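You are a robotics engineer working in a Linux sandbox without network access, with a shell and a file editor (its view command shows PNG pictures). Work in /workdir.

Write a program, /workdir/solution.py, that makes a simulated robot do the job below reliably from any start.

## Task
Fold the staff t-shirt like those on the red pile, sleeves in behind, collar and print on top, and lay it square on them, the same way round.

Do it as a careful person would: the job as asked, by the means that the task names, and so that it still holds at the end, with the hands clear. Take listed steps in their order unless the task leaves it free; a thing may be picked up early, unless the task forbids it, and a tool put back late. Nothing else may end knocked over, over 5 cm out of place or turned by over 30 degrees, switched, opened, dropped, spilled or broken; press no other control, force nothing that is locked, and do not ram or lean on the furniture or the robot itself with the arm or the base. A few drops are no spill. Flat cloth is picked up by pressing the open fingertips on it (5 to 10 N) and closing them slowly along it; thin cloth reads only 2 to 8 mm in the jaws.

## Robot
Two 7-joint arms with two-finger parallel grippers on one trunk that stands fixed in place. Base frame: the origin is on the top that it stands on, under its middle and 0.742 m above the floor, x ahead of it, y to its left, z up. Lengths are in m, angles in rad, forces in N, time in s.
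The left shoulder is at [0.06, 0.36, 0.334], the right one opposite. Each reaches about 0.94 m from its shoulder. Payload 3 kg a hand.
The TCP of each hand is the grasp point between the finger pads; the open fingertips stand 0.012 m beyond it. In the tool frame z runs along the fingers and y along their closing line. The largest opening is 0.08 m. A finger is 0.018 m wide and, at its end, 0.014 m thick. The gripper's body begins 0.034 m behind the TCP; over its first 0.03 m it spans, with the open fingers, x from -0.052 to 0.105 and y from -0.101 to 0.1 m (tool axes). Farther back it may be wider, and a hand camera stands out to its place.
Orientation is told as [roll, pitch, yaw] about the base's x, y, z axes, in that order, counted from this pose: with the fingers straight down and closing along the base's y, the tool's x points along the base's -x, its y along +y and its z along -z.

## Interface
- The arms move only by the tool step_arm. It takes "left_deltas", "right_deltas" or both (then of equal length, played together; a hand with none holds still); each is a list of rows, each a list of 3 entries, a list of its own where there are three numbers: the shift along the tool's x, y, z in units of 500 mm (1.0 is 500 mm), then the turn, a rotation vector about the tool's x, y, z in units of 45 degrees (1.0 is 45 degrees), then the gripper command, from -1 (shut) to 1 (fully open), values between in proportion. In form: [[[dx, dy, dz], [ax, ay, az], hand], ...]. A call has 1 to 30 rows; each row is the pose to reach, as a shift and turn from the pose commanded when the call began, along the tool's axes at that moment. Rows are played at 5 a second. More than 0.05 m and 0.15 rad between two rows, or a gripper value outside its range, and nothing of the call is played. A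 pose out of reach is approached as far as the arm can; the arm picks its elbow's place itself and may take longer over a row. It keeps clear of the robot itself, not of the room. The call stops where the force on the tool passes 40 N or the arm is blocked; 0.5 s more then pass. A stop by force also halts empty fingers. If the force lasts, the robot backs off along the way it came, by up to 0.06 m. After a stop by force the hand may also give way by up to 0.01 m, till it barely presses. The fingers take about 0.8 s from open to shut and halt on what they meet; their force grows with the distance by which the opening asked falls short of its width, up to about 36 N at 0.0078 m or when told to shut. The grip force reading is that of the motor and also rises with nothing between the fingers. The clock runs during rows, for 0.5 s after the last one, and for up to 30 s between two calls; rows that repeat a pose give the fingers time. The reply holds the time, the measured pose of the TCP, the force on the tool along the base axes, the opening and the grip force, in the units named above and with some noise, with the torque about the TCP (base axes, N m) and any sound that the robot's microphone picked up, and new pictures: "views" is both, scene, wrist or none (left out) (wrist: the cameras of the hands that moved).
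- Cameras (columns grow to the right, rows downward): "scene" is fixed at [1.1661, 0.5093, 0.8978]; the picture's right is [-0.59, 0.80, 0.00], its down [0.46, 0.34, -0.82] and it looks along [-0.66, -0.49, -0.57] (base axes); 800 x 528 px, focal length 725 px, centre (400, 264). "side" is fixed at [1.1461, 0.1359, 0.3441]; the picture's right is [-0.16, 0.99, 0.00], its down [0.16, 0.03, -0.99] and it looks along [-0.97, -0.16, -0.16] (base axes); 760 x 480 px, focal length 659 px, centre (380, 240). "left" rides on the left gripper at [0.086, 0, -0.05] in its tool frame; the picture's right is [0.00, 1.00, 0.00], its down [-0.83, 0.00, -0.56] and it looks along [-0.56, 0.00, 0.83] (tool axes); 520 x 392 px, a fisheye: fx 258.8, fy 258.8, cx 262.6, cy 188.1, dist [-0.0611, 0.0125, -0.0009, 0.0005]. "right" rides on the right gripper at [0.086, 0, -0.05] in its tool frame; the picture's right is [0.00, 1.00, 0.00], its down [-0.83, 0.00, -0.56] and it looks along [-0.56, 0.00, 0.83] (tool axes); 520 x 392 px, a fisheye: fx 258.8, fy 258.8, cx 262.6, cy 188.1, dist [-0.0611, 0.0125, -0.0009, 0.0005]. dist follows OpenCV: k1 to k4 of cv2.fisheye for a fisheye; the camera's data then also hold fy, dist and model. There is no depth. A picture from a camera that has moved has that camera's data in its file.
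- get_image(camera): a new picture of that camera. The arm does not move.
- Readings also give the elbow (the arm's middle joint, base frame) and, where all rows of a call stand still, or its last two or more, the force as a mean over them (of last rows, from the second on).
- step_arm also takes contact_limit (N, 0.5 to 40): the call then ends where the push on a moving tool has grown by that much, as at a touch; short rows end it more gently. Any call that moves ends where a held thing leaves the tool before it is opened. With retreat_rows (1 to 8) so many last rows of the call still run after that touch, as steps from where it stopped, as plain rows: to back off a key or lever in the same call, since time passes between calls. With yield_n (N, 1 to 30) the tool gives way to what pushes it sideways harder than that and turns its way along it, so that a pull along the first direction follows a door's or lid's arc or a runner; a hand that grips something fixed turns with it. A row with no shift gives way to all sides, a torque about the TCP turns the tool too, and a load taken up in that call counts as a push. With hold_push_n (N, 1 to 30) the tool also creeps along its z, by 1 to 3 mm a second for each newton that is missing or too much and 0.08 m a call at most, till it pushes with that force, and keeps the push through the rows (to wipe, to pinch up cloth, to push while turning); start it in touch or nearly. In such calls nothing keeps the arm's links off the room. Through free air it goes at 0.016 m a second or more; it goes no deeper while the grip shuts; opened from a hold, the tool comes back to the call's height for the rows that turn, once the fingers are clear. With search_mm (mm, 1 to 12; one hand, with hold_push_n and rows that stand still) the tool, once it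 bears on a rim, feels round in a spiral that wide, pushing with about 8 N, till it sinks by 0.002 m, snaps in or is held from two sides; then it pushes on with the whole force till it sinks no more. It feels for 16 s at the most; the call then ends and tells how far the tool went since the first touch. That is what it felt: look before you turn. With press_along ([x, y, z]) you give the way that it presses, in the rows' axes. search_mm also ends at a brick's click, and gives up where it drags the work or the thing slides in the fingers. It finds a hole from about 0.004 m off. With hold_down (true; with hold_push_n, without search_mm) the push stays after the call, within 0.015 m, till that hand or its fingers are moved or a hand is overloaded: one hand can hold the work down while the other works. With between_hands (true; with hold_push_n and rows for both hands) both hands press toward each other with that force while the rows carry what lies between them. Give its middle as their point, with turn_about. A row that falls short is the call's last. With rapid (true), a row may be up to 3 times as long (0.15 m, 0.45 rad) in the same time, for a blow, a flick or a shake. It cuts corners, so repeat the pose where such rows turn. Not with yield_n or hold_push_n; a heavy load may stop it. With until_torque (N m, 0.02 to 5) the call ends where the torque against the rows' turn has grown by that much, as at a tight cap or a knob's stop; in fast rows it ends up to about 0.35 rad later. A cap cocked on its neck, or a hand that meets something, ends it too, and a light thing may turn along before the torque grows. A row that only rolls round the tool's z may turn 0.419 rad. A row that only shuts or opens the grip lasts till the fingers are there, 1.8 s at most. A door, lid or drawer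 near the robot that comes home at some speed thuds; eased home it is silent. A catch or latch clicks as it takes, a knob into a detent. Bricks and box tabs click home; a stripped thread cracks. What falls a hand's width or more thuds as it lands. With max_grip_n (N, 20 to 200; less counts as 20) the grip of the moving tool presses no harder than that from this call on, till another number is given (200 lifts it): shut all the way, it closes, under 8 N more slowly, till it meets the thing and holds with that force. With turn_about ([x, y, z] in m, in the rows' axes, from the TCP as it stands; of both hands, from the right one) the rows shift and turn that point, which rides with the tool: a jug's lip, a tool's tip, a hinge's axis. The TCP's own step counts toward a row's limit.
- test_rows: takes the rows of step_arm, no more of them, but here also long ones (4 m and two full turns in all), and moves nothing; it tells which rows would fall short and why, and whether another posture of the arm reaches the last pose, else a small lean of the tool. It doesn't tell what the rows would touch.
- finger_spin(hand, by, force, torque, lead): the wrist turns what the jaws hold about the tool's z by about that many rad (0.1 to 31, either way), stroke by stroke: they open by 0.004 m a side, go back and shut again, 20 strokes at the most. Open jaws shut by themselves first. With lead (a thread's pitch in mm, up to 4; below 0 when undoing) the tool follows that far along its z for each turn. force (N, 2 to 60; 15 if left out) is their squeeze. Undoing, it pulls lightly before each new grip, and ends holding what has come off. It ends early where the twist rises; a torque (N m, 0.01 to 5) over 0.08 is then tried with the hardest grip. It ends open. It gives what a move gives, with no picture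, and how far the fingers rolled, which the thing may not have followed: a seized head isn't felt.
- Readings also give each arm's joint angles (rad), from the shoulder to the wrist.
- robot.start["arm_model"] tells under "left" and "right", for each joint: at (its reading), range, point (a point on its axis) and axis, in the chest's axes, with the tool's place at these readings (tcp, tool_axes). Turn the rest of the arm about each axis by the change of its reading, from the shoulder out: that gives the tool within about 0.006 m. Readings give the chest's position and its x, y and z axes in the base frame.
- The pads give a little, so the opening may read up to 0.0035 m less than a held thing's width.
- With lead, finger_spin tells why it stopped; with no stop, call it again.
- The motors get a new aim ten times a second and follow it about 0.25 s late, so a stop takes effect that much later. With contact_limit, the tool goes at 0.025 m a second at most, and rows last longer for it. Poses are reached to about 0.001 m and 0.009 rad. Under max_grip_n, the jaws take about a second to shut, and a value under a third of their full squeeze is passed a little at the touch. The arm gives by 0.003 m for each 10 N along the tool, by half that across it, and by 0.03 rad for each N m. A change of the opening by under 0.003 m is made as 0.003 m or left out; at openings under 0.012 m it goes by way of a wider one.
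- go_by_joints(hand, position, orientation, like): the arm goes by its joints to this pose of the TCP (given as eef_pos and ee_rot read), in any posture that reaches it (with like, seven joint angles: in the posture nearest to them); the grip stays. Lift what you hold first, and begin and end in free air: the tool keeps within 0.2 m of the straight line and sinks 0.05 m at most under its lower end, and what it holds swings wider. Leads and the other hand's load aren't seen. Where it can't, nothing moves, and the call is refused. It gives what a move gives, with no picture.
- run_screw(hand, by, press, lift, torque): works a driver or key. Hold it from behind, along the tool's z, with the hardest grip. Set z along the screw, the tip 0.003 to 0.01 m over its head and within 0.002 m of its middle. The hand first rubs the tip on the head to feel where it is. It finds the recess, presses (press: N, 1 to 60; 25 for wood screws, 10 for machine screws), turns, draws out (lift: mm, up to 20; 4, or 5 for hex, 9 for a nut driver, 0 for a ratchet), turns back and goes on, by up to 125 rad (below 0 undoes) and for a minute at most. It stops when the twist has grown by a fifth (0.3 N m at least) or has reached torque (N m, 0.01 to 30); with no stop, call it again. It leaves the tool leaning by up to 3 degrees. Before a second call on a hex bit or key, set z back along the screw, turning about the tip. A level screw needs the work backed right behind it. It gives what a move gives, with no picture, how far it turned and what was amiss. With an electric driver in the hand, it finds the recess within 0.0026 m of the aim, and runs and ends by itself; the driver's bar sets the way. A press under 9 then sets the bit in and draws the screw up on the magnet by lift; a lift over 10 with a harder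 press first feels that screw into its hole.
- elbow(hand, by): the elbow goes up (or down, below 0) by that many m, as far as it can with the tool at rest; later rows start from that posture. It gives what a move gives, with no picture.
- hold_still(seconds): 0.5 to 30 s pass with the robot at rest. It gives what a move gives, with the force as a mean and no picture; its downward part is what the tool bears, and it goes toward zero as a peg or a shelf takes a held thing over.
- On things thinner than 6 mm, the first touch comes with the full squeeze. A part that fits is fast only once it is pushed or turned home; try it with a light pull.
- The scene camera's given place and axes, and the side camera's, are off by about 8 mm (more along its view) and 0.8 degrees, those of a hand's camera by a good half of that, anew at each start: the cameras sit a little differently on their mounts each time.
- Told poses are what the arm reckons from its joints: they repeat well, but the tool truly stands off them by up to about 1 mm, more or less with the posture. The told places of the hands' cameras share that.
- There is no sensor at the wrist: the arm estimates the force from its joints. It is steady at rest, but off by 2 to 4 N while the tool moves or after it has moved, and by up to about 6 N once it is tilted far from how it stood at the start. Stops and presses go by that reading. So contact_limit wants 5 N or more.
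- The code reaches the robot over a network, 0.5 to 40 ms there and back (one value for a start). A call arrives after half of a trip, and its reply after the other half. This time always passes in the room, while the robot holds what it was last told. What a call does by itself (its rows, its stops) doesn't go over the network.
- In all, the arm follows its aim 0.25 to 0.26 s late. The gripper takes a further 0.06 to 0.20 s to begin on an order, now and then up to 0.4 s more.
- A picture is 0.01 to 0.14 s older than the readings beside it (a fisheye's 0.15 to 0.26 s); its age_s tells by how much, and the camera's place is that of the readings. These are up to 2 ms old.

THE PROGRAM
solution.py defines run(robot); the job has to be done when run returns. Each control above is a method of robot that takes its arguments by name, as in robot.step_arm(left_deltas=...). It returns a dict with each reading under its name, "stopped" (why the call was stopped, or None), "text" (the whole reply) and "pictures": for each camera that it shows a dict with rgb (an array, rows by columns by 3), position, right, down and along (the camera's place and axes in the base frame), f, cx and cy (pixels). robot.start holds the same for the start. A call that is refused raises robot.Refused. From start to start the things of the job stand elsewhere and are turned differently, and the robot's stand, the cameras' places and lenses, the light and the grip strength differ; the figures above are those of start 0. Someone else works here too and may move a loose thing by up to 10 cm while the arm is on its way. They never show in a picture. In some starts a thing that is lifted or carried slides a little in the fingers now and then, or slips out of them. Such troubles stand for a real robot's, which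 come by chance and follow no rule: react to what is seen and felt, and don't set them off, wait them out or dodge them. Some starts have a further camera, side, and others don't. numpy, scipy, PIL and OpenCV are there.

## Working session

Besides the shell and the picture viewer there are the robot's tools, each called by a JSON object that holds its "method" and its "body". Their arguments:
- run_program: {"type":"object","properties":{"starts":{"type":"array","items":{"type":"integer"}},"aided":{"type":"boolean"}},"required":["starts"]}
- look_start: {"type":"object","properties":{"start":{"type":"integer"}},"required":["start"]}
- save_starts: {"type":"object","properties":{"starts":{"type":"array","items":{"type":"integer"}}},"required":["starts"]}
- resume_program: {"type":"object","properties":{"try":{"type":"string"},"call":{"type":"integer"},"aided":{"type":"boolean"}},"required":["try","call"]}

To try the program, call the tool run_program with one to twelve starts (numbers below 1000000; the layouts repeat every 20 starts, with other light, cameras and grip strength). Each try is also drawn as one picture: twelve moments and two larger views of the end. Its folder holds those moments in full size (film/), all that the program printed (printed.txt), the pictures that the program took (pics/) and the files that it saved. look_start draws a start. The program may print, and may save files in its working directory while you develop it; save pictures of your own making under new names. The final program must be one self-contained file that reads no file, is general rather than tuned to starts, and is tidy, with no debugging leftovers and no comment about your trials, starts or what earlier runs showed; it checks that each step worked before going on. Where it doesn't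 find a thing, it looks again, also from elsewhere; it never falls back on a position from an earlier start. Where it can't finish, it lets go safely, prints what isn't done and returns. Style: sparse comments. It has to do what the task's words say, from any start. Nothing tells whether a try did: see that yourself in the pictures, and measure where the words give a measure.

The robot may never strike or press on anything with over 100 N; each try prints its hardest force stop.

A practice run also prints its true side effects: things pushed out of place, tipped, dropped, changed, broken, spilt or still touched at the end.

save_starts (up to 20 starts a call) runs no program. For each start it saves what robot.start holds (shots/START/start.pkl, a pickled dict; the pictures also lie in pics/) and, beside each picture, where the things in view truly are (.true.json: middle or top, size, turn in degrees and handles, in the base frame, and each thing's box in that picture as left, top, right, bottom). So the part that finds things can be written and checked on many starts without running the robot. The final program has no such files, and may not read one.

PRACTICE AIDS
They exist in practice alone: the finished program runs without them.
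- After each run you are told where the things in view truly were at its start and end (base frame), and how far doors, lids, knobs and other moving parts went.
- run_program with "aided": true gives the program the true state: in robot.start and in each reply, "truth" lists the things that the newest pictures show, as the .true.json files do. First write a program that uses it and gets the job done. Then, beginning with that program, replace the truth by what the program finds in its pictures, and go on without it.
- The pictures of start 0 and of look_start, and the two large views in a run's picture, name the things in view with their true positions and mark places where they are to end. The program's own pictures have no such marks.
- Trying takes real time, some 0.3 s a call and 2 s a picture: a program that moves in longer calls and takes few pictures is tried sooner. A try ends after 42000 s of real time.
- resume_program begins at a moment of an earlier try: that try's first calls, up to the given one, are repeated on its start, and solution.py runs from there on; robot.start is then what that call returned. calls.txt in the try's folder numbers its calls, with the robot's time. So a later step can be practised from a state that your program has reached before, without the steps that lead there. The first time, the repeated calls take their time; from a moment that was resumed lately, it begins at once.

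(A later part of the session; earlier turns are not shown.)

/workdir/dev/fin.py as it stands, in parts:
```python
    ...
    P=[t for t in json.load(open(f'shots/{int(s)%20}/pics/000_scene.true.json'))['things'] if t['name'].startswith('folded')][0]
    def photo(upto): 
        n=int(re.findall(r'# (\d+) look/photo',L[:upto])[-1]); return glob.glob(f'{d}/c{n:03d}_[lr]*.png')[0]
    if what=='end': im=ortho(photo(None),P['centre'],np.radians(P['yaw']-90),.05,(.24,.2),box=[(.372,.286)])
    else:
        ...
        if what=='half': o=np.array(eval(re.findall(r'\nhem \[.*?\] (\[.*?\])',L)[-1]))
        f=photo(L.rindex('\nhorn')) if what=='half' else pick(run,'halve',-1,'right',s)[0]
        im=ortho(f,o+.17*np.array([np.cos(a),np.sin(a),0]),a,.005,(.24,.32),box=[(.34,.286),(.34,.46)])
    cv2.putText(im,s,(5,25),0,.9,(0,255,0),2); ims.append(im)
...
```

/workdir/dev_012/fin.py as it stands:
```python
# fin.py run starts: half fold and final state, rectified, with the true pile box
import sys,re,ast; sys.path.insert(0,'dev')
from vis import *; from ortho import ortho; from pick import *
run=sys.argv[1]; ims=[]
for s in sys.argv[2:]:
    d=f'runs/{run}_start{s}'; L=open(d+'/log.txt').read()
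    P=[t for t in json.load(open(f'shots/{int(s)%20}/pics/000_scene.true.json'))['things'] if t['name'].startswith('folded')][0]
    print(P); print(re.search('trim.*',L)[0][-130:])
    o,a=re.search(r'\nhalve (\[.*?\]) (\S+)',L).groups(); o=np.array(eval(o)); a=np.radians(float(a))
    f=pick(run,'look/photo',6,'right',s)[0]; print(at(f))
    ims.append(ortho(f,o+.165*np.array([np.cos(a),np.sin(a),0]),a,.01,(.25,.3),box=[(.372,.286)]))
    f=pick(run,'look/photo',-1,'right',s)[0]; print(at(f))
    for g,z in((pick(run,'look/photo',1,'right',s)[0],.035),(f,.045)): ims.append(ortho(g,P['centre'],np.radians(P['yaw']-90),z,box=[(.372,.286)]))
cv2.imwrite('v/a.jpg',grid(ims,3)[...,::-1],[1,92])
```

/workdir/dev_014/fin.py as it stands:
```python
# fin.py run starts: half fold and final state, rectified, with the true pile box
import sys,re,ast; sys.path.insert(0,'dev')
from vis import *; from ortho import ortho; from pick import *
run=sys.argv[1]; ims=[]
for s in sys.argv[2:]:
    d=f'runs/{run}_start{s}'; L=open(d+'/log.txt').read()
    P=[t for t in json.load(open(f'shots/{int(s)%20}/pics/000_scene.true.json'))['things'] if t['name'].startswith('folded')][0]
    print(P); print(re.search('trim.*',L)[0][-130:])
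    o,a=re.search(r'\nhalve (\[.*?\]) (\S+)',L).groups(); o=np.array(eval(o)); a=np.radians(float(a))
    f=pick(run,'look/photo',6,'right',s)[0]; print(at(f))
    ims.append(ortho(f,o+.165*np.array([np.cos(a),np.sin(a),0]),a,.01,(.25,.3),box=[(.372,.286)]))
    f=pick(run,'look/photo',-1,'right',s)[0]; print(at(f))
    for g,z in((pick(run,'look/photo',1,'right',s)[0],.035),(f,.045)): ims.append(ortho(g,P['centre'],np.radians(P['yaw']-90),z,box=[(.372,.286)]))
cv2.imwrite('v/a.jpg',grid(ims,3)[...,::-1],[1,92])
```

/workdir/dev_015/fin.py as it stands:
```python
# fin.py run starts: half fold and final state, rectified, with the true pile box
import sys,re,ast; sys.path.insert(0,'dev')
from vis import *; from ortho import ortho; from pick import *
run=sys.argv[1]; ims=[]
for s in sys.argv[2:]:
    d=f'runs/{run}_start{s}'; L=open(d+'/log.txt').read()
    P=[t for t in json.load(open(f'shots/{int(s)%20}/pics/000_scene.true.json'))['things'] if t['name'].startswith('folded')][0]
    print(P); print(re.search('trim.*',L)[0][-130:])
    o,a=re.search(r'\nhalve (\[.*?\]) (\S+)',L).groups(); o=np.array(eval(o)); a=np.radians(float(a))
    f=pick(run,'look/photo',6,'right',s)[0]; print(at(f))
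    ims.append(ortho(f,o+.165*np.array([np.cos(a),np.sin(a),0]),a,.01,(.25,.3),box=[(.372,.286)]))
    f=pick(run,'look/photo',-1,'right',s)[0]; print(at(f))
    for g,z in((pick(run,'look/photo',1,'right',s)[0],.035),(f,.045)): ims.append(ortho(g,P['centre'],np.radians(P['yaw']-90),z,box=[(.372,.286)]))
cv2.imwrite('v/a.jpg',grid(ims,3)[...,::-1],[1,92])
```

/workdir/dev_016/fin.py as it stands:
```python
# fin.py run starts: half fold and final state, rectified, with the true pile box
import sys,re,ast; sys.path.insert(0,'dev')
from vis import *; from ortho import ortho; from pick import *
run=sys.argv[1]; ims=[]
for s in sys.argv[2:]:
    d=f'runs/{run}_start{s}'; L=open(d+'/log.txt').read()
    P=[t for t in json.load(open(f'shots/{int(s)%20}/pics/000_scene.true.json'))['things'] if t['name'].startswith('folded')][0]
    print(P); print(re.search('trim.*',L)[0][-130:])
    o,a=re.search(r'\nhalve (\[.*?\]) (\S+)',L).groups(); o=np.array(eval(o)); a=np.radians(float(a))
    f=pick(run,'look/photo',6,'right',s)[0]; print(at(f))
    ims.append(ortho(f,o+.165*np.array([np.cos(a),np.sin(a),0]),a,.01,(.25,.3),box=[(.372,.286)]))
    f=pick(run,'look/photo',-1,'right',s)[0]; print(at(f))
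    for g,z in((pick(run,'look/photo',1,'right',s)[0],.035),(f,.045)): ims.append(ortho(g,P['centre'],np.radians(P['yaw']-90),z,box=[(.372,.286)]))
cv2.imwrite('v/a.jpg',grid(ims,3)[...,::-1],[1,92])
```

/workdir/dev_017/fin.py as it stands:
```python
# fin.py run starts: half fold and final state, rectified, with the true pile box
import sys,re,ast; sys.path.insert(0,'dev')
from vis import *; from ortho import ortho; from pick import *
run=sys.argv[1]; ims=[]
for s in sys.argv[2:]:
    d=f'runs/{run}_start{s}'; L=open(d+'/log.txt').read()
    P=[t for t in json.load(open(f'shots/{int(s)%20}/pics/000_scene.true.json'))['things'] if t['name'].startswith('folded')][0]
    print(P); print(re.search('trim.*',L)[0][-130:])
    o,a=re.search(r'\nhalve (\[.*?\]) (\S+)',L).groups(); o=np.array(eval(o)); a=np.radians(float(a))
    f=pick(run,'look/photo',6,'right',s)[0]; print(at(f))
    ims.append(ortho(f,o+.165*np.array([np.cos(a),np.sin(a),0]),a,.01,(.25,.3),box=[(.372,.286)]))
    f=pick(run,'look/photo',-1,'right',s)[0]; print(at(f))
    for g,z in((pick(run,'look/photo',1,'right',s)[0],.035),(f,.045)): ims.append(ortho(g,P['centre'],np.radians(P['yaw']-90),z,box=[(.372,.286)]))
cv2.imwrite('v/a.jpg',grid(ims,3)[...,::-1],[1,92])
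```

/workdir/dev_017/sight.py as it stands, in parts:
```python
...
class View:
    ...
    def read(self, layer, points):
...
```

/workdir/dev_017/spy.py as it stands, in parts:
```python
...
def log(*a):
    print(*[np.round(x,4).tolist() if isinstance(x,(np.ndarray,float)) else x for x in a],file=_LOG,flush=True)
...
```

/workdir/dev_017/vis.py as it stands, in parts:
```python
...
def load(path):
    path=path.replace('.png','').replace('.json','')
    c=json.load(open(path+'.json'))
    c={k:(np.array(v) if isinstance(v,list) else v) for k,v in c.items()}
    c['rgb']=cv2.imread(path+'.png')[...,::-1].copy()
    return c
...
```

```bash
cd /workdir && cat dev/hem.py dev/st.py dev/tr.py dev/pick.py dev/ortho.py dev/vis.py dev/mont.py; grep -v 'truth\|state' runs/017_start17/log.txt | cut -c1-220
```

```text
# hem.py run [starts]: truth keypoints in the halving frame (cm), and in the pile frame at the end
import sys,re,ast,glob,json,numpy as np
run=sys.argv[1]
starts=sys.argv[2:] or sorted((d.split('start')[1] for d in glob.glob(f'runs/{run}_start*')),key=int)
def loc(p,o,a,z=False):
    d=np.array(p[:2])-o[:2]; v=[d@[np.cos(a),np.sin(a)],d@[-np.sin(a),np.cos(a)]]+([p[2]] if z else [])
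    return '('+','.join('%.0f'%(100*x) for x in v)+')'
def show(t,o,a,z=False): return ' '.join(n+loc(c,o,a,z) for n,c in zip(('H0','H1','S2','S3','N'),t['own_corners']+[t['neck']]))
for s in starts:
    L=open(f'runs/{run}_start{s}/log.txt').read().split('\n'); o=None; rows=[]; cur=''; last=None
    for l in L:
        m=re.match(r'halve (\[.*?\]) (\S+)',l)
        if m: o=np.array(eval(m[1])); a=np.radians(float(m[2])); rows=[]
        if l.startswith('# '): cur=l
        if l.startswith('   truth'):
            last=ast.literal_eval(l[9:])
            if o is not None and 'halve' in cur.split()[2]: rows.append((cur,last))
    if not rows: continue
    print('==',s,*[l for l in L if re.match(r'\d+ \{',l)])
    hang=[r for r in rows if r[1]['neck'][2]>.5]
    if hang: print('  hang',show(hang[-1][1],o,a,1),'hand',[loc(eval(p),o,a,1) for p in re.findall(r'[lr](\[.*?\]) w',hang[-1][0])])
    print('  half',show(rows[-1][1],o,a),*[l[:6]+l[l.rindex('] ',0,l.rindex('[')):] for l in L if l.startswith('crease')][-1:])
    if 'lay_on_pile' in '\n'.join(L):
        P=[t for t in json.load(open(f'shots/{int(s)%20}/pics/000_scene.true.json'))['things'] if t['name'].startswith('folded')][0]
        o=np.array(P['centre']); a=np.radians(P['yaw']-90)
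        print('  end ',show(last,o,a),'corners',*[loc(c,o,a) for c in last['corners']],'top',last['top_z'],'open',last['lies_open'])
# st.py run fnregex starts: hands and truth keypoints (cm) in the halving frame, or the pile's for lay_on_pile
import sys,re,ast,json,numpy as np
run=sys.argv[1]
def loc(p,o,a):
    d=np.array(p[:2])-o[:2]; return '('+','.join('%.1f'%(100*x) for x in [d@[np.cos(a),np.sin(a)],d@[-np.sin(a),np.cos(a)],p[2]])+')'
for s in sys.argv[3:]:
    L=open(f'runs/{run}_start{s}/log.txt').read().split('\n'); o=None; cur=None; print('==',s,*[l for l in L if re.match(r'\d+ \{',l)]); tag=''
    P=[t for t in json.load(open(f'shots/{int(s)%20}/pics/000_scene.true.json'))['things'] if t['name'].startswith('folded')][0]
    for l in L:
        m=re.match(r'halve (\[.*?\]) (\S+)',l)
        if m: o=np.array(eval(m[1])); a=np.radians(float(m[2]))
        if l.startswith('test'): tag=l[5:]
        if l.startswith('# '): cur=l
        if l.startswith('   truth') and cur and o is not None and re.search(sys.argv[2],cur.split()[2]):
            t=ast.literal_eval(l[9:]); f=(np.array(P['centre']),np.radians(P['yaw']-90)) if 'lay_on' in cur else (o,a)
            print(cur.split()[1],tag,*[h+loc(eval(p),*f) for h,p in re.findall(r'([lr])(\[.*?\]) w',cur)],*[n+loc(c,*f) for n,c in zip(('H0','H1','S2','S3','N'),t['own_corners']+[t['neck']])]); tag=''
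# tr.py run fnpattern starts...: truth keypoints after the matching calls
import sys,re,ast,numpy as np
def cm(p): return '('+','.join(str(int(round(x*100))) for x in p)+')'
for s in sys.argv[3:]:
    print('==',s); cur=None
    for l in open(f'runs/{sys.argv[1]}_start{s}/log.txt'):
        m=re.match(r'# (\d+) (\S+)',l)
        if m: cur=l if re.search(sys.argv[2],m[2]) else None
        elif cur and l.startswith('   truth'):
            t=ast.literal_eval(l[9:]); hs=' '.join(h+cm(ast.literal_eval(p))+f'w{float(w)*1000:.0f}' for h,p,w in re.findall(r'([lr])(\[.*?\]) w([\d.]+)',cur))
            print(cur.split()[1],hs,*[n+cm(c) for n,c in zip(('H0','H1','S2','S3'),t['own_corners'])],'N'+cm(t['neck']))
# pick.py run fnpattern index cam starts... -> prints picture files of the index-th call whose fn matches and has pictures
import sys,re,os,glob
def pick(run,pat,idx,cam,s):
    d=f'runs/{run}_start{s}'; c=[]
    for l in open(d+'/log.txt'):
        m=re.match(r'# (\d+) (\S+)',l)
        if m and re.search(pat,m[2]):
            fs=[f for k in(['left','right'] if cam=='hand' else [cam]) for f in glob.glob(f'{d}/c{int(m[1]):03d}_{k}.png')]
            if fs: c.append(fs[0])
    return c if idx=='all' else c[int(idx):][:1] if -len(c)<=int(idx) else []
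if __name__=='__main__':
    print(*[f for s in sys.argv[5:] for i in sys.argv[3].split(',') for f in pick(*sys.argv[1:3],i,sys.argv[4],s)])
def truths(d):
    import ast
    T={};n=0
    for l in open(d+'/log.txt'):
        if l.startswith('# '): n=int(l.split()[1])
        elif l.startswith('   truth'): T[n]=ast.literal_eval(l[9:])
    return T
def at(f):
    T=truths(os.path.dirname(f)); n=int(os.path.basename(f)[1:4]); return T[max(k for k in T if k<=n)]
import sys; sys.path.insert(0,'/workdir/dev')
from vis import *
def ortho(path,c0,ang,z,half=(0.25,0.25),res=0.001,box=None):
    c=load(path); a=np.array([np.cos(ang),np.sin(ang),0]); l=np.array([-a[1],a[0],0]); o=np.array([c0[0],c0[1],z])
    im=plane(c,o-half[0]*a-half[1]*l,l,a,2*half[1],2*half[0],res).copy()
    px=lambda u,v:(int(round((v+half[1])/res)),int(round((u+half[0])/res)))
    for b,col in zip(box or [],[(0,255,0),(0,255,255)]): cv2.rectangle(im,px(-b[0]/2,-b[1]/2),px(b[0]/2,b[1]/2),col,1)
    return im
import numpy as np, cv2, json, pickle
def load(path):
    path=path.replace('.png','').replace('.json','')
    c=json.load(open(path+'.json'))
    c={k:(np.array(v) if isinstance(v,list) else v) for k,v in c.items()}
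    c['rgb']=cv2.imread(path+'.png')[...,::-1].copy()
    return c
def project(c,P):
    d=np.asarray(P,float)-c['position']
    x,y,z=d@c['right'],d@c['down'],d@c['along']
    if c.get('model')=='fisheye':
        r=np.hypot(x,y)+1e-12; t=np.arctan2(r,z); k=c['dist']; t2=t*t
        td=t*(1+t2*(k[0]+t2*(k[1]+t2*(k[2]+t2*k[3]))))
        return np.stack([c['f']*td*x/r+c['cx'],c['fy']*td*y/r+c['cy']],-1)
    z=np.where(z>1e-3,z,1e-6)
    return np.stack([c['f']*x/z+c['cx'],c.get('fy',c['f'])*y/z+c['cy']],-1)
def top(c,x0=-0.3,x1=0.9,y0=-0.7,y1=1.1,res=0.004,z=0):
    # rows: x decreasing (robot at the bottom), cols: y decreasing
    X,Y=np.meshgrid(np.arange(x1,x0,-res),np.arange(y1,y0,-res),indexing='ij')
    uv=project(c,np.stack([X,Y,X*0+z],-1)).astype(np.float32)
    return cv2.remap(c['rgb'],uv[...,0],uv[...,1],cv2.INTER_CUBIC),uv,X,Y
def grid(ims,n):
    h=max(i.shape[0] for i in ims);w=max(i.shape[1] for i in ims)
    ims=[np.pad(i,((0,h-i.shape[0]),(0,w-i.shape[1]),(0,0))) for i in ims]
    while len(ims)%n: ims.append(ims[0]*0)
    return np.vstack([np.hstack(ims[j:j+n]) for j in range(0,len(ims),n)])
def plane(c,o,a,b,wa,wb,res=0.0015):
    A,Bb=np.meshgrid(np.arange(0,wa,res),np.arange(0,wb,res))
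    uv=project(c,np.array(o)+A[...,None]*np.array(a)+Bb[...,None]*np.array(b)).astype(np.float32)
    return cv2.remap(c['rgb'],uv[...,0],uv[...,1],cv2.INTER_CUBIC)
def dots(im,res,step=0.1):
    im=im.copy()
    for i in np.arange(0,im.shape[0],step/res):
        for j in np.arange(0,im.shape[1],step/res): cv2.circle(im,(int(j),int(i)),1,(0,255,0),-1)
    return im
import sys; sys.path.insert(0,'/workdir/dev')
from vis import *
import os
if os.path.exists("/workdir/v/a.jpg"): os.remove("/workdir/v/a.jpg")
# usage: mont.py ncols height files...
n=int(sys.argv[1]);H=int(sys.argv[2]);ims=[]
for f in [f for f in sys.argv[3:] if os.path.exists(f)]:
    im=cv2.imread(f); im=cv2.resize(im,(im.shape[1]*H//im.shape[0],H),interpolation=cv2.INTER_AREA if H<im.shape[0] else cv2.INTER_CUBIC)
    p=f.split('/'); cv2.putText(im,p[1].split('_')[-1][5:]+' '+p[-1][:-4] if len(p)>2 else f,(4,14),0,0.5,(0,255,0),1); ims.append(im)
cv2.imwrite('/workdir/v/a.jpg',grid(ims,n),[1,90])
17 {'d': 0.145, 's': 0.021, 'p': 0.4, 'o': 0.05, 'way': ((-0.03, 0.015), (0.12, -0.05), (0.24, -0.17))}
# 1 look/photograph t 2.5 l[0.552, 0.293, 0.496] w0.0801 r[0.444, -0.111, 0.536] w0.0801 ['scene', 'right', 'left']  
# 2 look/raise_elbows t 5.7 l[0.553, 0.293, 0.496] w0.0801   
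# 3 look/photograph t 9.5 l[0.36, 0.69, 0.36] w0.0801 r[0.578, -0.343, 0.391] w0.0801 ['scene', 'right', 'left']  
# 4 look/photograph t 13.5 l[0.36, 0.69, 0.36] w0.0801 r[0.484, -0.291, 0.391] w0.0801 ['scene', 'right', 'left']  
# 5 look/photograph t 17.4 l[0.453, -0.151, 0.424] w0.0801 r[0.359, -0.69, 0.36] w0.0801 ['scene', 'right', 'left']  
trim {'left': array([0.00211183, 0.00559428, 0.00371875]), 'right': array([-0.00341217,  0.00631869,  0.00075598])} (array([ 0.5193, -0.3406, -0.005 ]), np.float64(41.1), np.float64(0.9423076923076923)) (array([ 0.5191, 
# 6 look/photograph t 20.1 l[0.441, -0.021, 0.336] w0.0801 r[0.359, -0.69, 0.36] w0.0801 ['scene', 'right', 'left']  
pinch {'left': ([0.426, 0.013, -0.005], -2.82, 0.0, 0.0, 0.0)}
# 7 lift_by_tip/pinch t 23.6 l[0.426, 0.013, 0.037] w0.0601   
# 8 pinch/touch t 26.1 l[0.427, 0.012, 0.008] w0.0601  stopped in row 10 (left hand): the force on the tool changed by as much as was asked; the commanded pose now lies on the row's line, as far along as the tool got 
# 9 pinch/shut t 31.6 l[0.427, 0.012, 0.008] w0.006 ['scene', 'left']  
# 10 lift_by_tip/hang t 37.9 l[0.377, 0.005, 1.04] w0.0042   
# 11 take_lowest/photograph t 40.4 r[0.387, -0.23, 0.326] w0.0801 ['scene', 'right']  
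# 12 take_lowest/photograph t 42.4 r[0.575, -0.122, 0.327] w0.0801 ['scene', 'right']  
# 13 take_lowest/photograph t 44.0 r[0.495, -0.2, 0.326] w0.0801 ['scene', 'right']  
corner [0.4754, 0.0151, 0.31]
# 14 take_lowest t 46.1 r[0.471, 0.022, 0.335] w0.0801   
# 15 take_lowest t 51.6 r[0.47, 0.022, 0.335] w0.0047   
spread [0.26, -0.04, -0.0084] 15.0 0.7122 [0.3945, -0.4257] [0.385, -0.397]
# 16 spread t 56.7 l[0.12, 0.132, 0.3] w0.0039 r[0.286, -0.491, 0.652] w0.0047   
# 17 spread/raise_elbows t 58.5 l[0.12, 0.131, 0.301] w0.0039   ['left hand out of reach, approached as far as the arm can: row 1']
# 18 spread/raise_elbows t 59.7 r[0.286, -0.491, 0.652] w0.0047   ['right hand out of reach, approached as far as the arm can: row 1']
# 19 spread t 62.9 l[0.358, 0.246, 0.031] w0.0039 r[0.524, -0.375, 0.384] w0.0047 ['scene']  
# 20 spread t 67.5 r[0.734, -0.323, 0.083] w0.0047   
# 21 spread t 68.8 r[0.735, -0.323, 0.083] w0.0801   
# 22 look/photograph t 72.0 r[0.354, -0.004, 0.368] w0.0801 ['scene', 'right']  
collar 0.9342
neck [0.2318, -0.0497, -0.0084] -1.4447 [-0.0381, -0.0205] [0.283, 0.1497, 0.0] [0.2723, -0.2498, 0.0]
# 23 take_shoulders t 73.4 l[0.358, 0.236, 0.03] w0.0801   
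# 24 look/photograph t 76.8 l[0.358, 0.692, 0.356] w0.0801 r[0.354, -0.004, 0.368] w0.0801 ['scene', 'right', 'left']  
collar 0.7828
neck [0.2328, -0.047, -0.0084] -2.1232 [-0.0374, -0.0177] [0.2896, 0.1531, 0.0] [0.2725, -0.2502, 0.0]
pinch {'left': ([0.305, 0.144, -0.008], 2.64, 0.0, -0.2, 0.0), 'right': ([0.29, -0.246, -0.008], 0.26, 0.12, 0.28, 0.1)}
# 25 take_shoulders/pinch t 82.3 l[0.305, 0.145, 0.032] w0.0499   
# 26 pinch/touch t 84.5 l[0.305, 0.144, 0.008] w0.0499  stopped in row 8 (left hand): the force on the tool changed by as much as was asked; the commanded pose now lies on the row's line, as far along as the tool got 
# 27 take_shoulders/pinch t 87.1 r[0.293, -0.246, 0.034] w0.0499   
# 28 pinch/touch t 89.3 r[0.293, -0.245, 0.009] w0.0499  stopped in row 8 (right hand): the force on the tool changed by as much as was asked; the commanded pose now lies on the row's line, as far along as the tool got 
# 29 pinch/shut t 94.8 l[0.305, 0.144, 0.009] w0.0044 r[0.293, -0.245, 0.009] w0.0044 ['scene', 'right', 'left']  
flips {'left': 3.141592653589793, 'right': 0}
halve [0.31, -0.24, -0.005] 50.0 0.1994 0.6111
# 30 halve t 98.1 l[0.218, -0.017, 0.686] w0.0044 r[0.521, -0.275, 0.686] w0.0042   
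# 31 halve t 100.5 l[0.148, -0.102, 0.666] w0.0044 r[0.452, -0.359, 0.665] w0.0042 ['scene']  
# 32 halve t 104.4 l[0.32, 0.104, 0.436] w0.0044 r[0.624, -0.151, 0.436] w0.0042 ['scene', 'right', 'left']  
hem [0.039, 0.224] [0.314, -0.2446, -0.005]
# 33 halve t 106.4 l[0.409, 0.178, 0.306] w0.0044 r[0.714, -0.076, 0.306] w0.0042 ['scene']  
# 34 halve t 110.4 l[0.201, -0.07, 0.02] w0.0044 r[0.505, -0.325, 0.067] w0.0042 ['scene']  
# 35 halve t 111.7 l[0.205, -0.073, 0.02] w0.0403 r[0.502, -0.323, 0.068] w0.0403   
# 36 look/photograph t 116.9 l[0.359, 0.69, 0.36] w0.0801 r[0.437, -0.057, 0.371] w0.0801 ['scene', 'right', 'left']  
# 37 look/raise_elbows t 119.2 l[0.359, 0.69, 0.36] w0.0801   ['left hand out of reach, approached as far as the arm can: row 1']
horn [-0.0102, 0.0622] [0.244, -0.0176]
crease [0.3251, -0.246, -0.0084] -0.5327 [0.0051, -0.0154] 0.337 [0.314, 0.331, 0.337] 0.2389
pinch {'right': ([0.256, -0.106, -0.008], 0.86, 0.0, 0.24, 0.0), 'left': ([0.416, 0.08, -0.008], 4.0, 0.0, -0.16, 0.0)}
# 38 take_crease/pinch t 121.8 r[0.255, -0.106, 0.034] w0.0499   
# 39 pinch/touch t 123.8 r[0.256, -0.106, 0.011] w0.0499  stopped in row 8 (right hand): the force on the tool changed by as much as was asked; the commanded pose now lies on the row's line, as far along as the tool got 
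# 40 pinch/touch t 125.5 r[0.256, -0.106, 0.011] w0.0499   
# 41 take_crease/pinch t 128.9 l[0.414, 0.082, 0.032] w0.0499   
# 42 pinch/touch t 130.9 l[0.414, 0.081, 0.011] w0.0499  stopped in row 7 (left hand): the force on the tool changed by as much as was asked; the commanded pose now lies on the row's line, as far along as the tool got 
# 43 pinch/touch t 132.6 l[0.414, 0.081, 0.01] w0.0499   
# 44 pinch/shut t 138.1 l[0.414, 0.081, 0.01] w0.0068 r[0.256, -0.106, 0.011] w0.0047 ['scene', 'right', 'left']  
# 45 lay_on_pile t 141.2 l[0.524, -0.012, 0.329] w0.0062 r[0.364, -0.201, 0.332] w0.0042 ['scene']  
# 46 lay_on_pile t 144.9 l[0.519, -0.13, 0.568] w0.006 r[0.332, -0.292, 0.572] w0.0042 ['scene', 'right', 'left']  
# 47 lay_on_pile t 147.3 l[0.578, -0.198, 0.548] w0.0052 r[0.391, -0.36, 0.551] w0.0042   
# 48 lay_on_pile t 151.0 l[0.683, -0.321, 0.329] w0.0049 r[0.535, -0.526, 0.331] w0.0042 ['scene']  
# 49 lay_on_pile t 155.9 l[0.544, -0.158, 0.06] w0.0049 r[0.357, -0.32, 0.062] w0.0042 ['scene', 'right', 'left']  
# 50 lay_on_pile t 157.1 l[0.543, -0.158, 0.058] w0.0351 r[0.356, -0.32, 0.062] w0.0351   
# 51 lay_on_pile t 158.4 l[0.535, -0.115, 0.113] w0.0351 r[0.375, -0.289, 0.122] w0.0351   
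# 52 look/photograph t 163.6 l[0.362, 0.69, 0.358] w0.0798 r[0.572, -0.339, 0.407] w0.0801 ['scene', 'right', 'left']  
# 53 lay_on_pile get_image ['taken']
```

```bash
cd /workdir && python3 dev/hem.py 017; grep truth runs/017_start17/log.txt | tail -1; ls runs/017_start17 | head -100 | tr '\n' ' '
```

```text
== 2 2 {'d': 0.145, 's': 0.014, 'p': 0, 'o': 0.05, 'way': ((-0.03, 0.015), (0.12, -0.05), (0.24, -0.17))}
  hang H0(7,-25,6) H1(6,19,5) S2(3,23,51) S3(-1,-18,51) N(-5,1,62) hand ['(0,21,67)', '(0,-18,67)']
  half H0(4,-24) H1(3,18) S2(14,23) S3(18,-22) N(-0,-4) crease] 0.317 [0.353, 0.346, 0.318] 0.2407
  end  H0(-2,4) H1(-13,9) S2(-7,0) S3(3,4) N(-15,-6) corners (-14,14) (-16,-13) (21,-12) (16,12) top 0.104 open 0.3
== 3 3 {'d': 0.145, 's': 0.014, 'p': 0, 'o': 0.05, 'way': ((-0.03, 0.015), (0.12, -0.05), (0.24, -0.17))}
  hang H0(2,-24,6) H1(2,21,5) S2(-5,26,52) S3(-5,-19,52) N(-5,1,62) hand ['(-0,21,67)']
  half H0(1,-23) H1(4,19) S2(13,21) S3(16,-20) N(-0,-2) crease] 0.337 [0.329, 0.332, 0.337] 0.2388
  end  H0(-12,-2) H1(-12,4) S2(-5,-5) S3(-4,3) N(-16,-0) corners (-16,-14) (17,-12) (17,12) (-15,14) top 0.078 open 0.29
== 4 4 {'d': 0.145, 's': 0.014, 'p': 0, 'o': 0.05, 'way': ((-0.06, 0.01), (0.16, -0.07), (0.26, -0.17))}
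  hang H0(4,-25,7) H1(-0,21,5) S2(-7,25,51) S3(-4,-18,51) N(-7,1,63) hand ['(-3,21,67)', '(-3,-18,66)']
  half H0(1,-24) H1(6,22) S2(17,22) S3(20,-21) N(4,-2) crease] 0.323 [0.319, 0.31, 0.323] 0.2365
  end  H0(7,5) H1(10,-10) S2(-5,-6) S3(-4,4) N(-16,0) corners (-15,12) (-14,-15) (22,-14) (17,13) top 0.09 open 0.3
== 5 5 {'d': 0.145, 's': 0.021, 'p': 0, 'o': 0.05, 'way': ((-0.06, 0.01), (0.16, -0.07), (0.26, -0.17))}
  hang H0(2,-23,6) H1(4,21,6) S2(-5,23,51) S3(-4,-19,51) N(-7,2,65) hand ['(-3,21,67)', '(-3,-18,67)']
  half H0(2,-17) H1(10,26) S2(20,26) S3(21,-19) N(4,4) crease] 0.347 [0.341, 0.355, 0.346] 0.2626
  end  H0(-10,-0) H1(-6,3) S2(2,-4) S3(-6,1) N(-13,3) corners (-10,-15) (14,-14) (22,12) (-13,13) top 0.097 open 0.25
== 8 8 {'d': 0.145, 's': 0.014, 'p': 0.4, 'o': 0.05, 'way': ((-0.03, 0.015), (0.12, -0.05), (0.24, -0.17))}
  hang H0(3,-25,8) H1(3,21,5) S2(-3,21,50) S3(-4,-20,53) N(-4,3,60) hand ['(0,21,67)']
  half H0(3,-22) H1(7,22) S2(16,22) S3(14,-23) N(1,-0) crease] 0.354 [0.365, 0.212, 0.354] 0.251
  end  H0(-10,-3) H1(-12,4) S2(-5,-6) S3(-4,2) N(-17,1) corners (-15,-15) (18,-14) (17,12) (-16,14) top 0.076 open 0.3
== 9 9 {'d': 0.145, 's': 0.021, 'p': 0.4, 'o': 0.05, 'way': ((-0.06, 0.01), (0.16, -0.07), (0.26, -0.17))}
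  hang H0(3,-15,8) H1(-6,26,17) S2(-4,25,56) S3(-3,-24,54) N(-12,-5,54) hand ['(-3,21,67)', '(-3,-18,67)']
  half H0(8,-12) H1(25,28) S2(9,24) S3(14,-26) N(6,-7) crease] 0.386 [0.374, 0.372, 0.385] 0.2182
  end  H0(7,-5) H1(19,-7) S2(-15,4) S3(2,-1) N(-19,-8) corners (-19,-12) (25,-14) (19,13) (-15,13) top 0.083 open 0.34
== 12 12 {'d': 0.145, 's': 0.014, 'p': 0.4, 'o': 0.05, 'way': ((-0.06, 0.01), (0.16, -0.07), (0.26, -0.17))}
  hang H0(2,-24,7) H1(-1,22,5) S2(-10,23,51) S3(-5,-18,52) N(-7,2,62) hand ['(-3,21,67)', '(-3,-17,67)']
  half H0(1,-21) H1(6,25) S2(11,29) S3(17,-16) N(1,2) crease] 0.33 [0.325, 0.315, 0.33] 0.2349
  end  H0(-7,3) H1(-10,5) S2(-3,-6) S3(-7,2) N(-16,-0) corners (-15,14) (-16,-13) (18,-11) (17,13) top 0.085 open 0.28
== 13 13 {'d': 0.145, 's': 0.021, 'p': 0.4, 'o': 0.05, 'way': ((-0.03, 0.015), (0.12, -0.05), (0.24, -0.17))}
  hang H0(4,-21,6) H1(2,24,7) S2(-8,22,54) S3(-6,-19,53) N(-5,2,62) hand ['(0,22,67)']
  half H0(1,-20) H1(7,23) S2(10,26) S3(15,-19) N(0,-0) crease] 0.338 [0.329, 0.329, 0.338] 0.2365
  end  H0(-16,-3) H1(-11,5) S2(-6,-5) S3(-9,4) N(-19,1) corners (-20,-14) (14,-14) (17,12) (-14,15) top 0.068 open 0.28
== 15 15 {'d': 0.145, 's': 0.014, 'p': 0.4, 'o': 0.05, 'way': ((-0.06, 0.01), (0.16, -0.07), (0.26, -0.17))}
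  hang H0(1,-24,6) H1(-1,22,5) S2(-7,24,50) S3(-5,-18,50) N(-8,2,64) hand ['(-3,21,66)']
  half H0(1,-24) H1(3,22) S2(8,19) S3(16,-21) N(-1,-1) crease] 0.339 [0.307, 0.32, 0.34] 0.2354
  end  H0(6,5) H1(13,-10) S2(-3,-5) S3(-4,4) N(-16,-0) corners (-14,12) (-15,-15) (23,-13) (17,14) top 0.09 open 0.3
== 16 16 {'d': 0.145, 's': 0.021, 'p': 0, 'o': 0.05, 'way': ((-0.03, 0.015), (0.12, -0.05), (0.24, -0.17))}
  hang H0(5,-23,5) H1(4,21,5) S2(1,25,51) S3(-4,-16,51) N(-4,1,65) hand ['(0,22,67)', '(0,-18,67)']
  half H0(4,-23) H1(3,21) S2(17,23) S3(18,-18) N(1,-2) crease] 0.324 [0.299, 0.315, 0.324] 0.2348
  end  H0(-6,2) H1(-10,4) S2(-0,-1) S3(-3,2) N(-15,-1) corners (-14,13) (-16,-12) (16,-13) (17,12) top 0.089 open 0.28
== 17 17 {'d': 0.145, 's': 0.021, 'p': 0.4, 'o': 0.05, 'way': ((-0.03, 0.015), (0.12, -0.05), (0.24, -0.17))}
  hang H0(7,-25,6) H1(6,22,5) S2(-2,25,51) S3(-5,-19,52) N(-4,1,66) hand ['(0,21,67)', '(0,-19,66)']
  half H0(1,-22) H1(5,23) S2(15,23) S3(15,-19) N(1,-1) crease] 0.337 [0.314, 0.331, 0.337] 0.2389
  end  H0(10,3) H1(10,-7) S2(-5,-4) S3(-4,2) N(-16,-1) corners (-15,-14) (22,-15) (16,13) (-16,12) top 0.091 open 0.31
== 19 19 {'d': 0.145, 's': 0.021, 'p': 0, 'o': 0.05, 'way': ((-0.06, 0.01), (0.16, -0.07), (0.26, -0.17))}
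  hang H0(5,-18,6) H1(-3,26,12) S2(-7,26,57) S3(-5,-19,50) N(-7,0,63) hand ['(-3,21,67)', '(-3,-18,66)']
  half H0(7,-17) H1(17,27) S2(14,26) S3(21,-16) N(3,2) crease] 0.34 [0.322, 0.33, 0.341] 0.2096
  end  H0(12,6) H1(20,-12) S2(-8,-4) S3(-9,4) N(-19,0) corners (-16,13) (-20,-13) (21,-13) (17,12) top 0.099 open 0.32
   truth {'name': 'staff t-shirt', 'centre': [0.573, -0.332, 0.045], 'corners': [[0.495, -0.552, 0.04], [0.779, -0.322, 0.029], [0.548, -0.142, 0.058], [0.313, -0.358, 0.049]], 'top_z': 0.091, 'own_corners': [[0.571, -0.261, 0.033], [0.64, -0.333, 0.038], [0.504, -0.405, 0.037], [0.471, -0.355, 0.032]], 'lies_open': 0.31, 'neck': [0.394, -0.46, 0.033]}
c001_left.json c001_left.png c001_right.json c001_right.png c001_scene.json c001_scene.png c003_left.json c003_left.png c003_right.json c003_right.png c003_scene.json c003_scene.png c004_left.json c004_left.png c004_right.json c004_right.png c004_scene.json c004_scene.png c005_left.json c005_left.png c005_right.json c005_right.png c005_scene.json c005_scene.png c006_left.json c006_left.png c006_right.json c006_right.png c006_scene.json c006_scene.png c009_left.json c009_left.png c009_scene.json c009_scene.png c011_right.json c011_right.png c011_scene.json c011_scene.png c012_right.json c012_right.png c012_scene.json c012_scene.png c013_right.json c013_right.png c013_scene.json c013_scene.png c019_scene.json c019_scene.png c022_right.json c022_right.png c022_scene.json c022_scene.png c024_left.json c024_left.png c024_right.json c024_right.png c024_scene.json c024_scene.png c029_left.json c029_left.png c029_right.json c029_right.png c029_scene.json c029_scene.png c031_scene.json c031_scene.png c032_left.json c032_left.png c032_right.json c032_right.png c032_scene.json c032_scene.png c033_scene.json c033_scene.png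 c034_scene.json c034_scene.png c036_left.json c036_left.png c036_right.json c036_right.png c036_scene.json c036_scene.png c044_left.json c044_left.png c044_right.json c044_right.png c044_scene.json c044_scene.png c045_scene.json c045_scene.png c046_left.json c046_left.png c046_right.json c046_right.png c046_scene.json c046_scene.png c048_scene.json c048_scene.png c049_left.json c049_left.png 
```

```bash
cd /workdir && python3 - <<'E'
import re
s=open('dev/fin.py').read()
s=s.replace("""    def photo(upto): 
        n=int(re.findall(r'# (\\d+) look/photo',L[:upto])[-1]); return glob.glob(f'{d}/c{n:03d}_[lr]*.png')[0]""",
"""    def photo(upto,at): 
        n=int(re.findall(r'# (\\d+) look/photo',L[:upto])[-1]); return min(glob.glob(f'{d}/c{n:03d}_[lr]*.png'),key=lambda f:np.linalg.norm(load(f)['position'][:2]-np.array(at)[:2])+9*(abs(load(f)['position'][1])>.62))""")
s=s.replace("photo(None)","photo(None,P['centre'])").replace("photo(L.rindex('\\nhorn'))","photo(L.rindex('\\nhorn'),o)")
open('dev/fin.py','w').write(s)
E
python3 dev/fin.py 017 end
```

```text
(no output)
```

View /workdir/v/a.jpg

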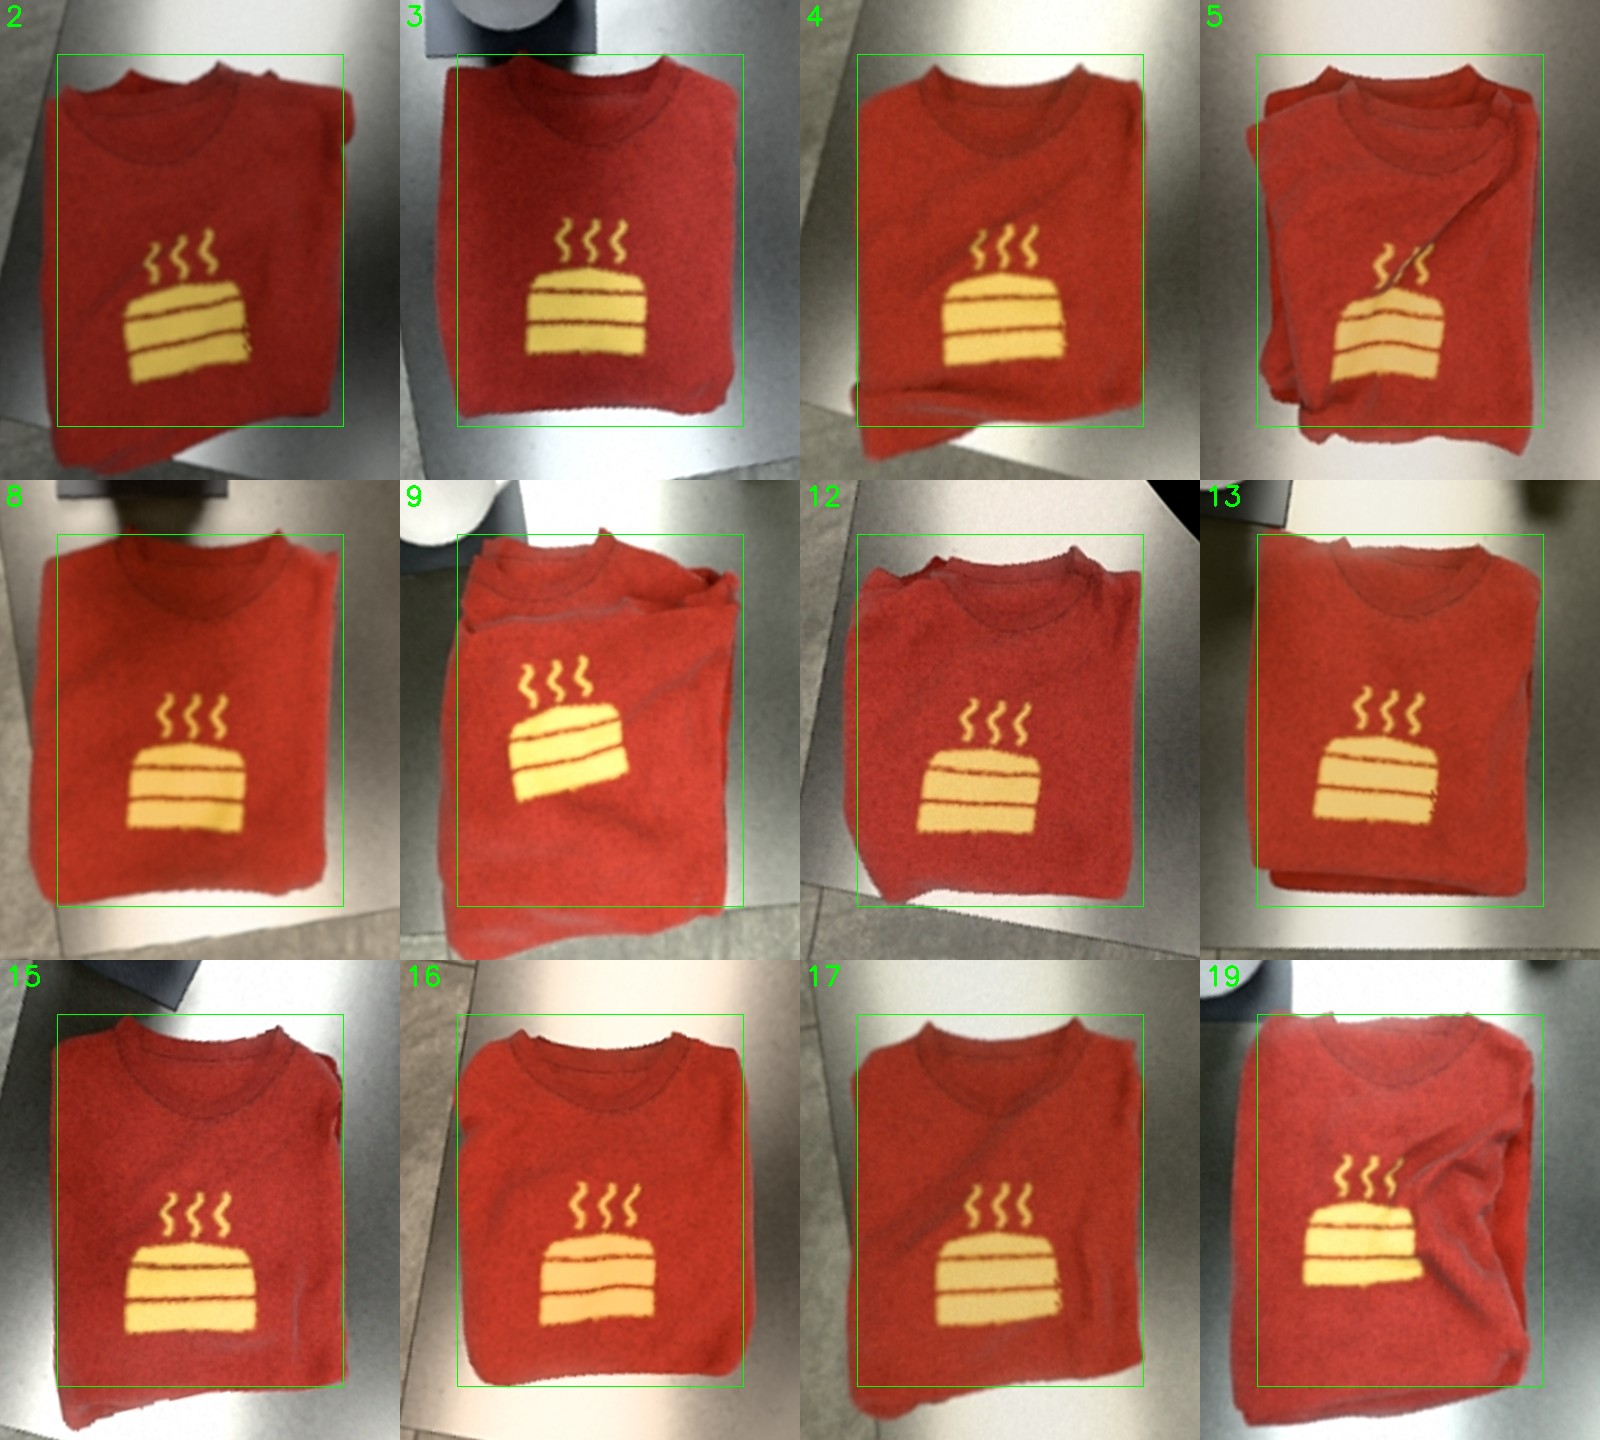

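```bash
cd /workdir && python3 dev/fin.py 017 half
```

```text
(no output)
```

View /workdir/v/a.jpg

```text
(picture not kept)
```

```bash
cd /workdir && cat > dev/pin.py <<'E'
# pin.py runs: crease pinch per start: forces, heights, widths
import sys,re,ast,glob,numpy as np
for run in sys.argv[1:]:
  for d in sorted(glob.glob(f'runs/{run}_start*'),key=lambda d:int(d.split('start')[1])):
    L=open(d+'/log.txt').read()
    if '\ncrease' not in L: continue
    T=L[L.rindex('\nhorn'):].split('\n')
    print('==',d.split('start')[1],re.findall(r'\nhem (\[.*?\])',L)[-1:],T[1],T[2][T[2].index('] ')+2:]); print('  ',T[3][:140])
    out=[]
    for l,n in zip(T,T[1:]):
        m=re.match(r'# (\d+) (\S+)',l)
        if m and n.startswith('   state'):
            F=[np.array(eval(x)) for x in re.findall(r', (\[[^\]]*\])\)',n)]
            for h,p,w in re.findall(r'([lr])(\[.*?\]) w([\d.]+)',l):
                if h=='r' or 'shut' in m[2]: out.append(f"{m[2].split('/')[-1][:5]}:{h} z{eval(p)[2]*1000:.0f} F{F[h=='r'][2]:.1f}"+(f" w{float(w)*1000:.1f}" if float(w)<.02 else ''))
    print('  ',' | '.join(out[:8]))
E
python3 dev/pin.py 017
```

```text
== 2 ['[0.005, 0.205]'] horn [-0.0339, 0.0331] [0.226, -0.038] -8.7179 [-0.0119, -0.0015] 0.317 [0.353, 0.346, 0.318] 0.2407
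   pinch {'right': ([0.244, -0.11, -0.003], 0.63, 0.0, 0.24, 0.0), 'left': ([0.429, 0.026, -0.003], 3.77, 0.1, -0.28, 0.01)}
   pinch:r z38 F0.6 | touch:r z18 F1.9 | touch:r z18 F7.5 | shut:l z17 F10.6 w7.4 | shut:r z18 F1.0 w4.5 | lay_o:r z338 F-4.2 w4.5 | lay_o:r z578 F-1.9 w4.5 | lay_o:r z558 F-1.9 w4.5
== 3 ['[0.027, 0.215]'] horn [-0.0215, 0.047] [0.2335, -0.0295] 0.2271 [-0.0052, -0.0305] 0.337 [0.329, 0.332, 0.337] 0.2388
   pinch {'right': ([0.234, 0.031, -0.006], 0.44, 0.0, 0.0, 0.0), 'left': ([0.445, 0.13, -0.006], 3.58, 0.0, -0.24, 0.0)}
   pinch:r z36 F1.8 | touch:r z12 F3.4 | touch:r z11 F9.7 | shut:l z13 F9.6 w4.9 | shut:r z13 F4.8 w7.2 | lay_o:r z333 F-1.7 w7.2 | lay_o:r z573 F-0.9 w6.8 | lay_o:r z554 F-2.2 w6.8
== 4 ['[0.051, 0.222]'] horn [0.0183, 0.0605] [0.2694, -0.0214] -1.0131 [0.0329, -0.0172] 0.323 [0.319, 0.31, 0.323] 0.2365
   pinch {'right': ([0.263, -0.106, -0.004], 0.59, 0.0, 0.2, 0.0), 'left': ([0.46, 0.027, -0.004], 3.73, 0.0, -0.28, 0.0)}
   pinch:r z38 F0.1 | touch:r z16 F2.4 | touch:r z15 F7.7 | shut:l z16 F9.6 w7.2 | shut:r z16 F3.3 w4.0 | lay_o:r z336 F-3.0 w4.0 | lay_o:r z576 F-2.0 w4.0 | lay_o:r z556 F-1.0 w4.0
== 5 ['[0.062, 0.257]'] horn [0.0188, 0.1128] [0.2669, 0.0174] 3.5564 [0.0048, 0.0011] 0.347 [0.341, 0.355, 0.346] 0.2626
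   pinch {'right': ([0.24, -0.07, -0.008], 0.67, 0.0, 0.16, 0.0), 'left': ([0.432, 0.083, -0.008], 3.81, 0.0, -0.2, 0.0)}
   pinch:r z33 F0.6 | touch:r z11 F2.3 | touch:r z10 F8.4 | shut:l z12 F8.5 w6.3 | shut:r z11 F3.6 w6.3 | lay_o:r z332 F-0.6 w6.0 | lay_o:r z571 F-0.4 w6.0 | lay_o:r z552 F0.2 w6.0
== 8 ['[0.051, 0.221]'] horn [-0.0103, 0.0704] [0.2507, -0.0255] -3.9782 [0.0003, -0.0081] 0.354 [0.365, 0.212, 0.354] 0.251
   pinch {'right': ([0.283, 0.1, -0.011], 0.11, 0.0, -0.04, 0.0), 'left': ([0.549, 0.128, -0.011], 3.25, 0.0, -0.24, 0.0)}
   pinch:r z30 F0.0 | touch:r z10 F2.0 | touch:r z9 F7.0 | shut:l z10 F6.2 w3.8 | shut:r z9 F3.1 w6.6 | lay_o:r z330 F-1.7 w6.3 | lay_o:r z570 F-1.3 w6.3 | raise:r z570 F-1.4 w6.3
== 9 ['[nan, nan]'] horn [0.0504, -0.0006] [0.2155, -0.0077] -1.8885 [-0.0026, -0.0005] 0.386 [0.374, 0.372, 0.385] 0.2182
   pinch {'right': ([0.3, 0.214, -0.004], -0.12, 0.0, -0.12, 0.0), 'left': ([0.588, 0.179, -0.004], 3.02, 0.0, -0.2, 0.0)}
   pinch:r z37 F0.0 | touch:r z11 F2.6 | touch:r z10 F7.6 | shut:l z12 F9.0 w6.5 | shut:r z11 F2.2 w7.6 | lay_o:r z336 F-1.2 w7.4 | lay_o:r z576 F-0.8 w7.3 | raise:r z576 F-1.0 w7.3
== 12 ['[0.044, 0.252]'] horn [-0.0004, 0.0973] [0.2511, 0.0218] 0.4625 [0.0162, 0.0199] 0.33 [0.325, 0.315, 0.33] 0.2349
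   pinch {'right': ([0.234, -0.078, -0.007], 1.06, 0.0, 0.2, 0.0), 'left': ([0.354, 0.135, -0.007], 4.2, 0.0, -0.08, 0.0)}
   pinch:r z35 F0.4 | touch:r z12 F3.8 | touch:r z12 F9.5 | shut:l z12 F4.5 w7.6 | shut:r z13 F3.9 w4.8 | lay_o:r z333 F-1.0 w4.4 | lay_o:r z572 F-0.6 w4.4 | lay_o:r z552 F-0.7 w4.4
== 13 ['[0.046, 0.236]'] horn [-0.0114, 0.0688] [0.2443, 0.0023] 2.4885 [0.008, -0.008] 0.338 [0.329, 0.329, 0.338] 0.2365
   pinch {'right': ([0.276, 0.183, -0.009], 0.13, 0.0, -0.12, 0.0), 'left': ([0.515, 0.215, -0.009], 3.27, 0.0, -0.24, 0.0)}
   pinch:r z32 F-1.2 | touch:r z9 F2.3 | touch:r z8 F5.4 | shut:l z9 F11.1 w7.5 | shut:r z9 F4.0 w6.8 | lay_o:r z331 F-1.2 w6.8 | lay_o:r z571 F-0.9 w6.8 | raise:r z571 F-1.7 w6.8
== 15 ['[0.02, 0.221]'] horn [-0.0303, 0.0512] [0.2249, -0.0132] 2.9693 [-0.0103, -0.0254] 0.339 [0.307, 0.32, 0.34] 0.2354
   pinch {'right': ([0.259, 0.124, -0.007], 0.31, 0.0, -0.08, 0.0), 'left': ([0.476, 0.194, -0.007], 3.46, 0.0, -0.28, 0.0)}
   pinch:r z35 F0.3 | touch:r z10 F4.0 | touch:r z9 F7.8 | shut:l z10 F8.3 w7.0 | shut:r z9 F2.2 w3.8 | lay_o:r z334 F-1.5 w3.8 | lay_o:r z573 F0.0 w3.8 | raise:r z573 F-0.5 w3.8
== 16 ['[0.018, 0.225]'] horn [-0.0145, 0.0589] [0.2386, -0.0107] 1.8063 [0.0039, -0.0181] 0.324 [0.299, 0.315, 0.324] 0.2348
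   pinch {'right': ([0.255, -0.101, -0.004], 0.99, 0.0, 0.2, 0.0), 'left': ([0.378, 0.087, -0.004], 4.13, 0.0, -0.16, 0.0)}
   pinch:r z37 F1.9 | touch:r z16 F3.9 | touch:r z16 F9.0 | shut:l z16 F5.1 w7.7 | shut:r z16 F5.2 w5.9 | lay_o:r z336 F-1.4 w4.9 | lay_o:r z575 F-2.6 w4.9 | lay_o:r z556 F-1.3 w4.9
== 17 ['[0.039, 0.224]'] horn [-0.0102, 0.0622] [0.244, -0.0176] -0.5327 [0.0051, -0.0154] 0.337 [0.314, 0.331, 0.337] 0.2389
   pinch {'right': ([0.256, -0.106, -0.008], 0.86, 0.0, 0.24, 0.0), 'left': ([0.416, 0.08, -0.008], 4.0, 0.0, -0.16, 0.0)}
   pinch:r z34 F-1.1 | touch:r z11 F5.3 | touch:r z11 F6.4 | shut:l z10 F9.7 w6.8 | shut:r z11 F2.7 w4.7 | lay_o:r z332 F-0.5 w4.2 | lay_o:r z572 F-0.8 w4.2 | lay_o:r z551 F-0.8 w4.2
== 19 ['[0.12, 0.264]'] horn [0.0205, 0.0976] [0.2489, 0.0291] 2.2764 [0.0395, 0.0208] 0.34 [0.322, 0.33, 0.341] 0.2096
   pinch {'right': ([0.396, 0.328, 0.0], -0.13, 0.0, -0.28, 0.0), 'left': ([0.649, 0.294, 0.0], 3.01, 0.0, -0.16, 0.0)}
   pinch:r z40 F1.2 | touch:r z17 F1.4 | touch:r z16 F8.4 | shut:l z17 F8.6 w4.0 | shut:r z17 F2.7 w4.4 | lay_o:r z340 F-3.1 w4.2 | lay_o:r z581 F-1.8 w4.2 | raise:r z580 F-1.0 w4.2
```

```bash
cd /workdir && python3 dev/mont.py 4 330 $(python3 dev/pick.py 017 'pinch/shut' -1 right 4 15 17 2 3 8 13 5 12 16)
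```

```text
(no output)
```

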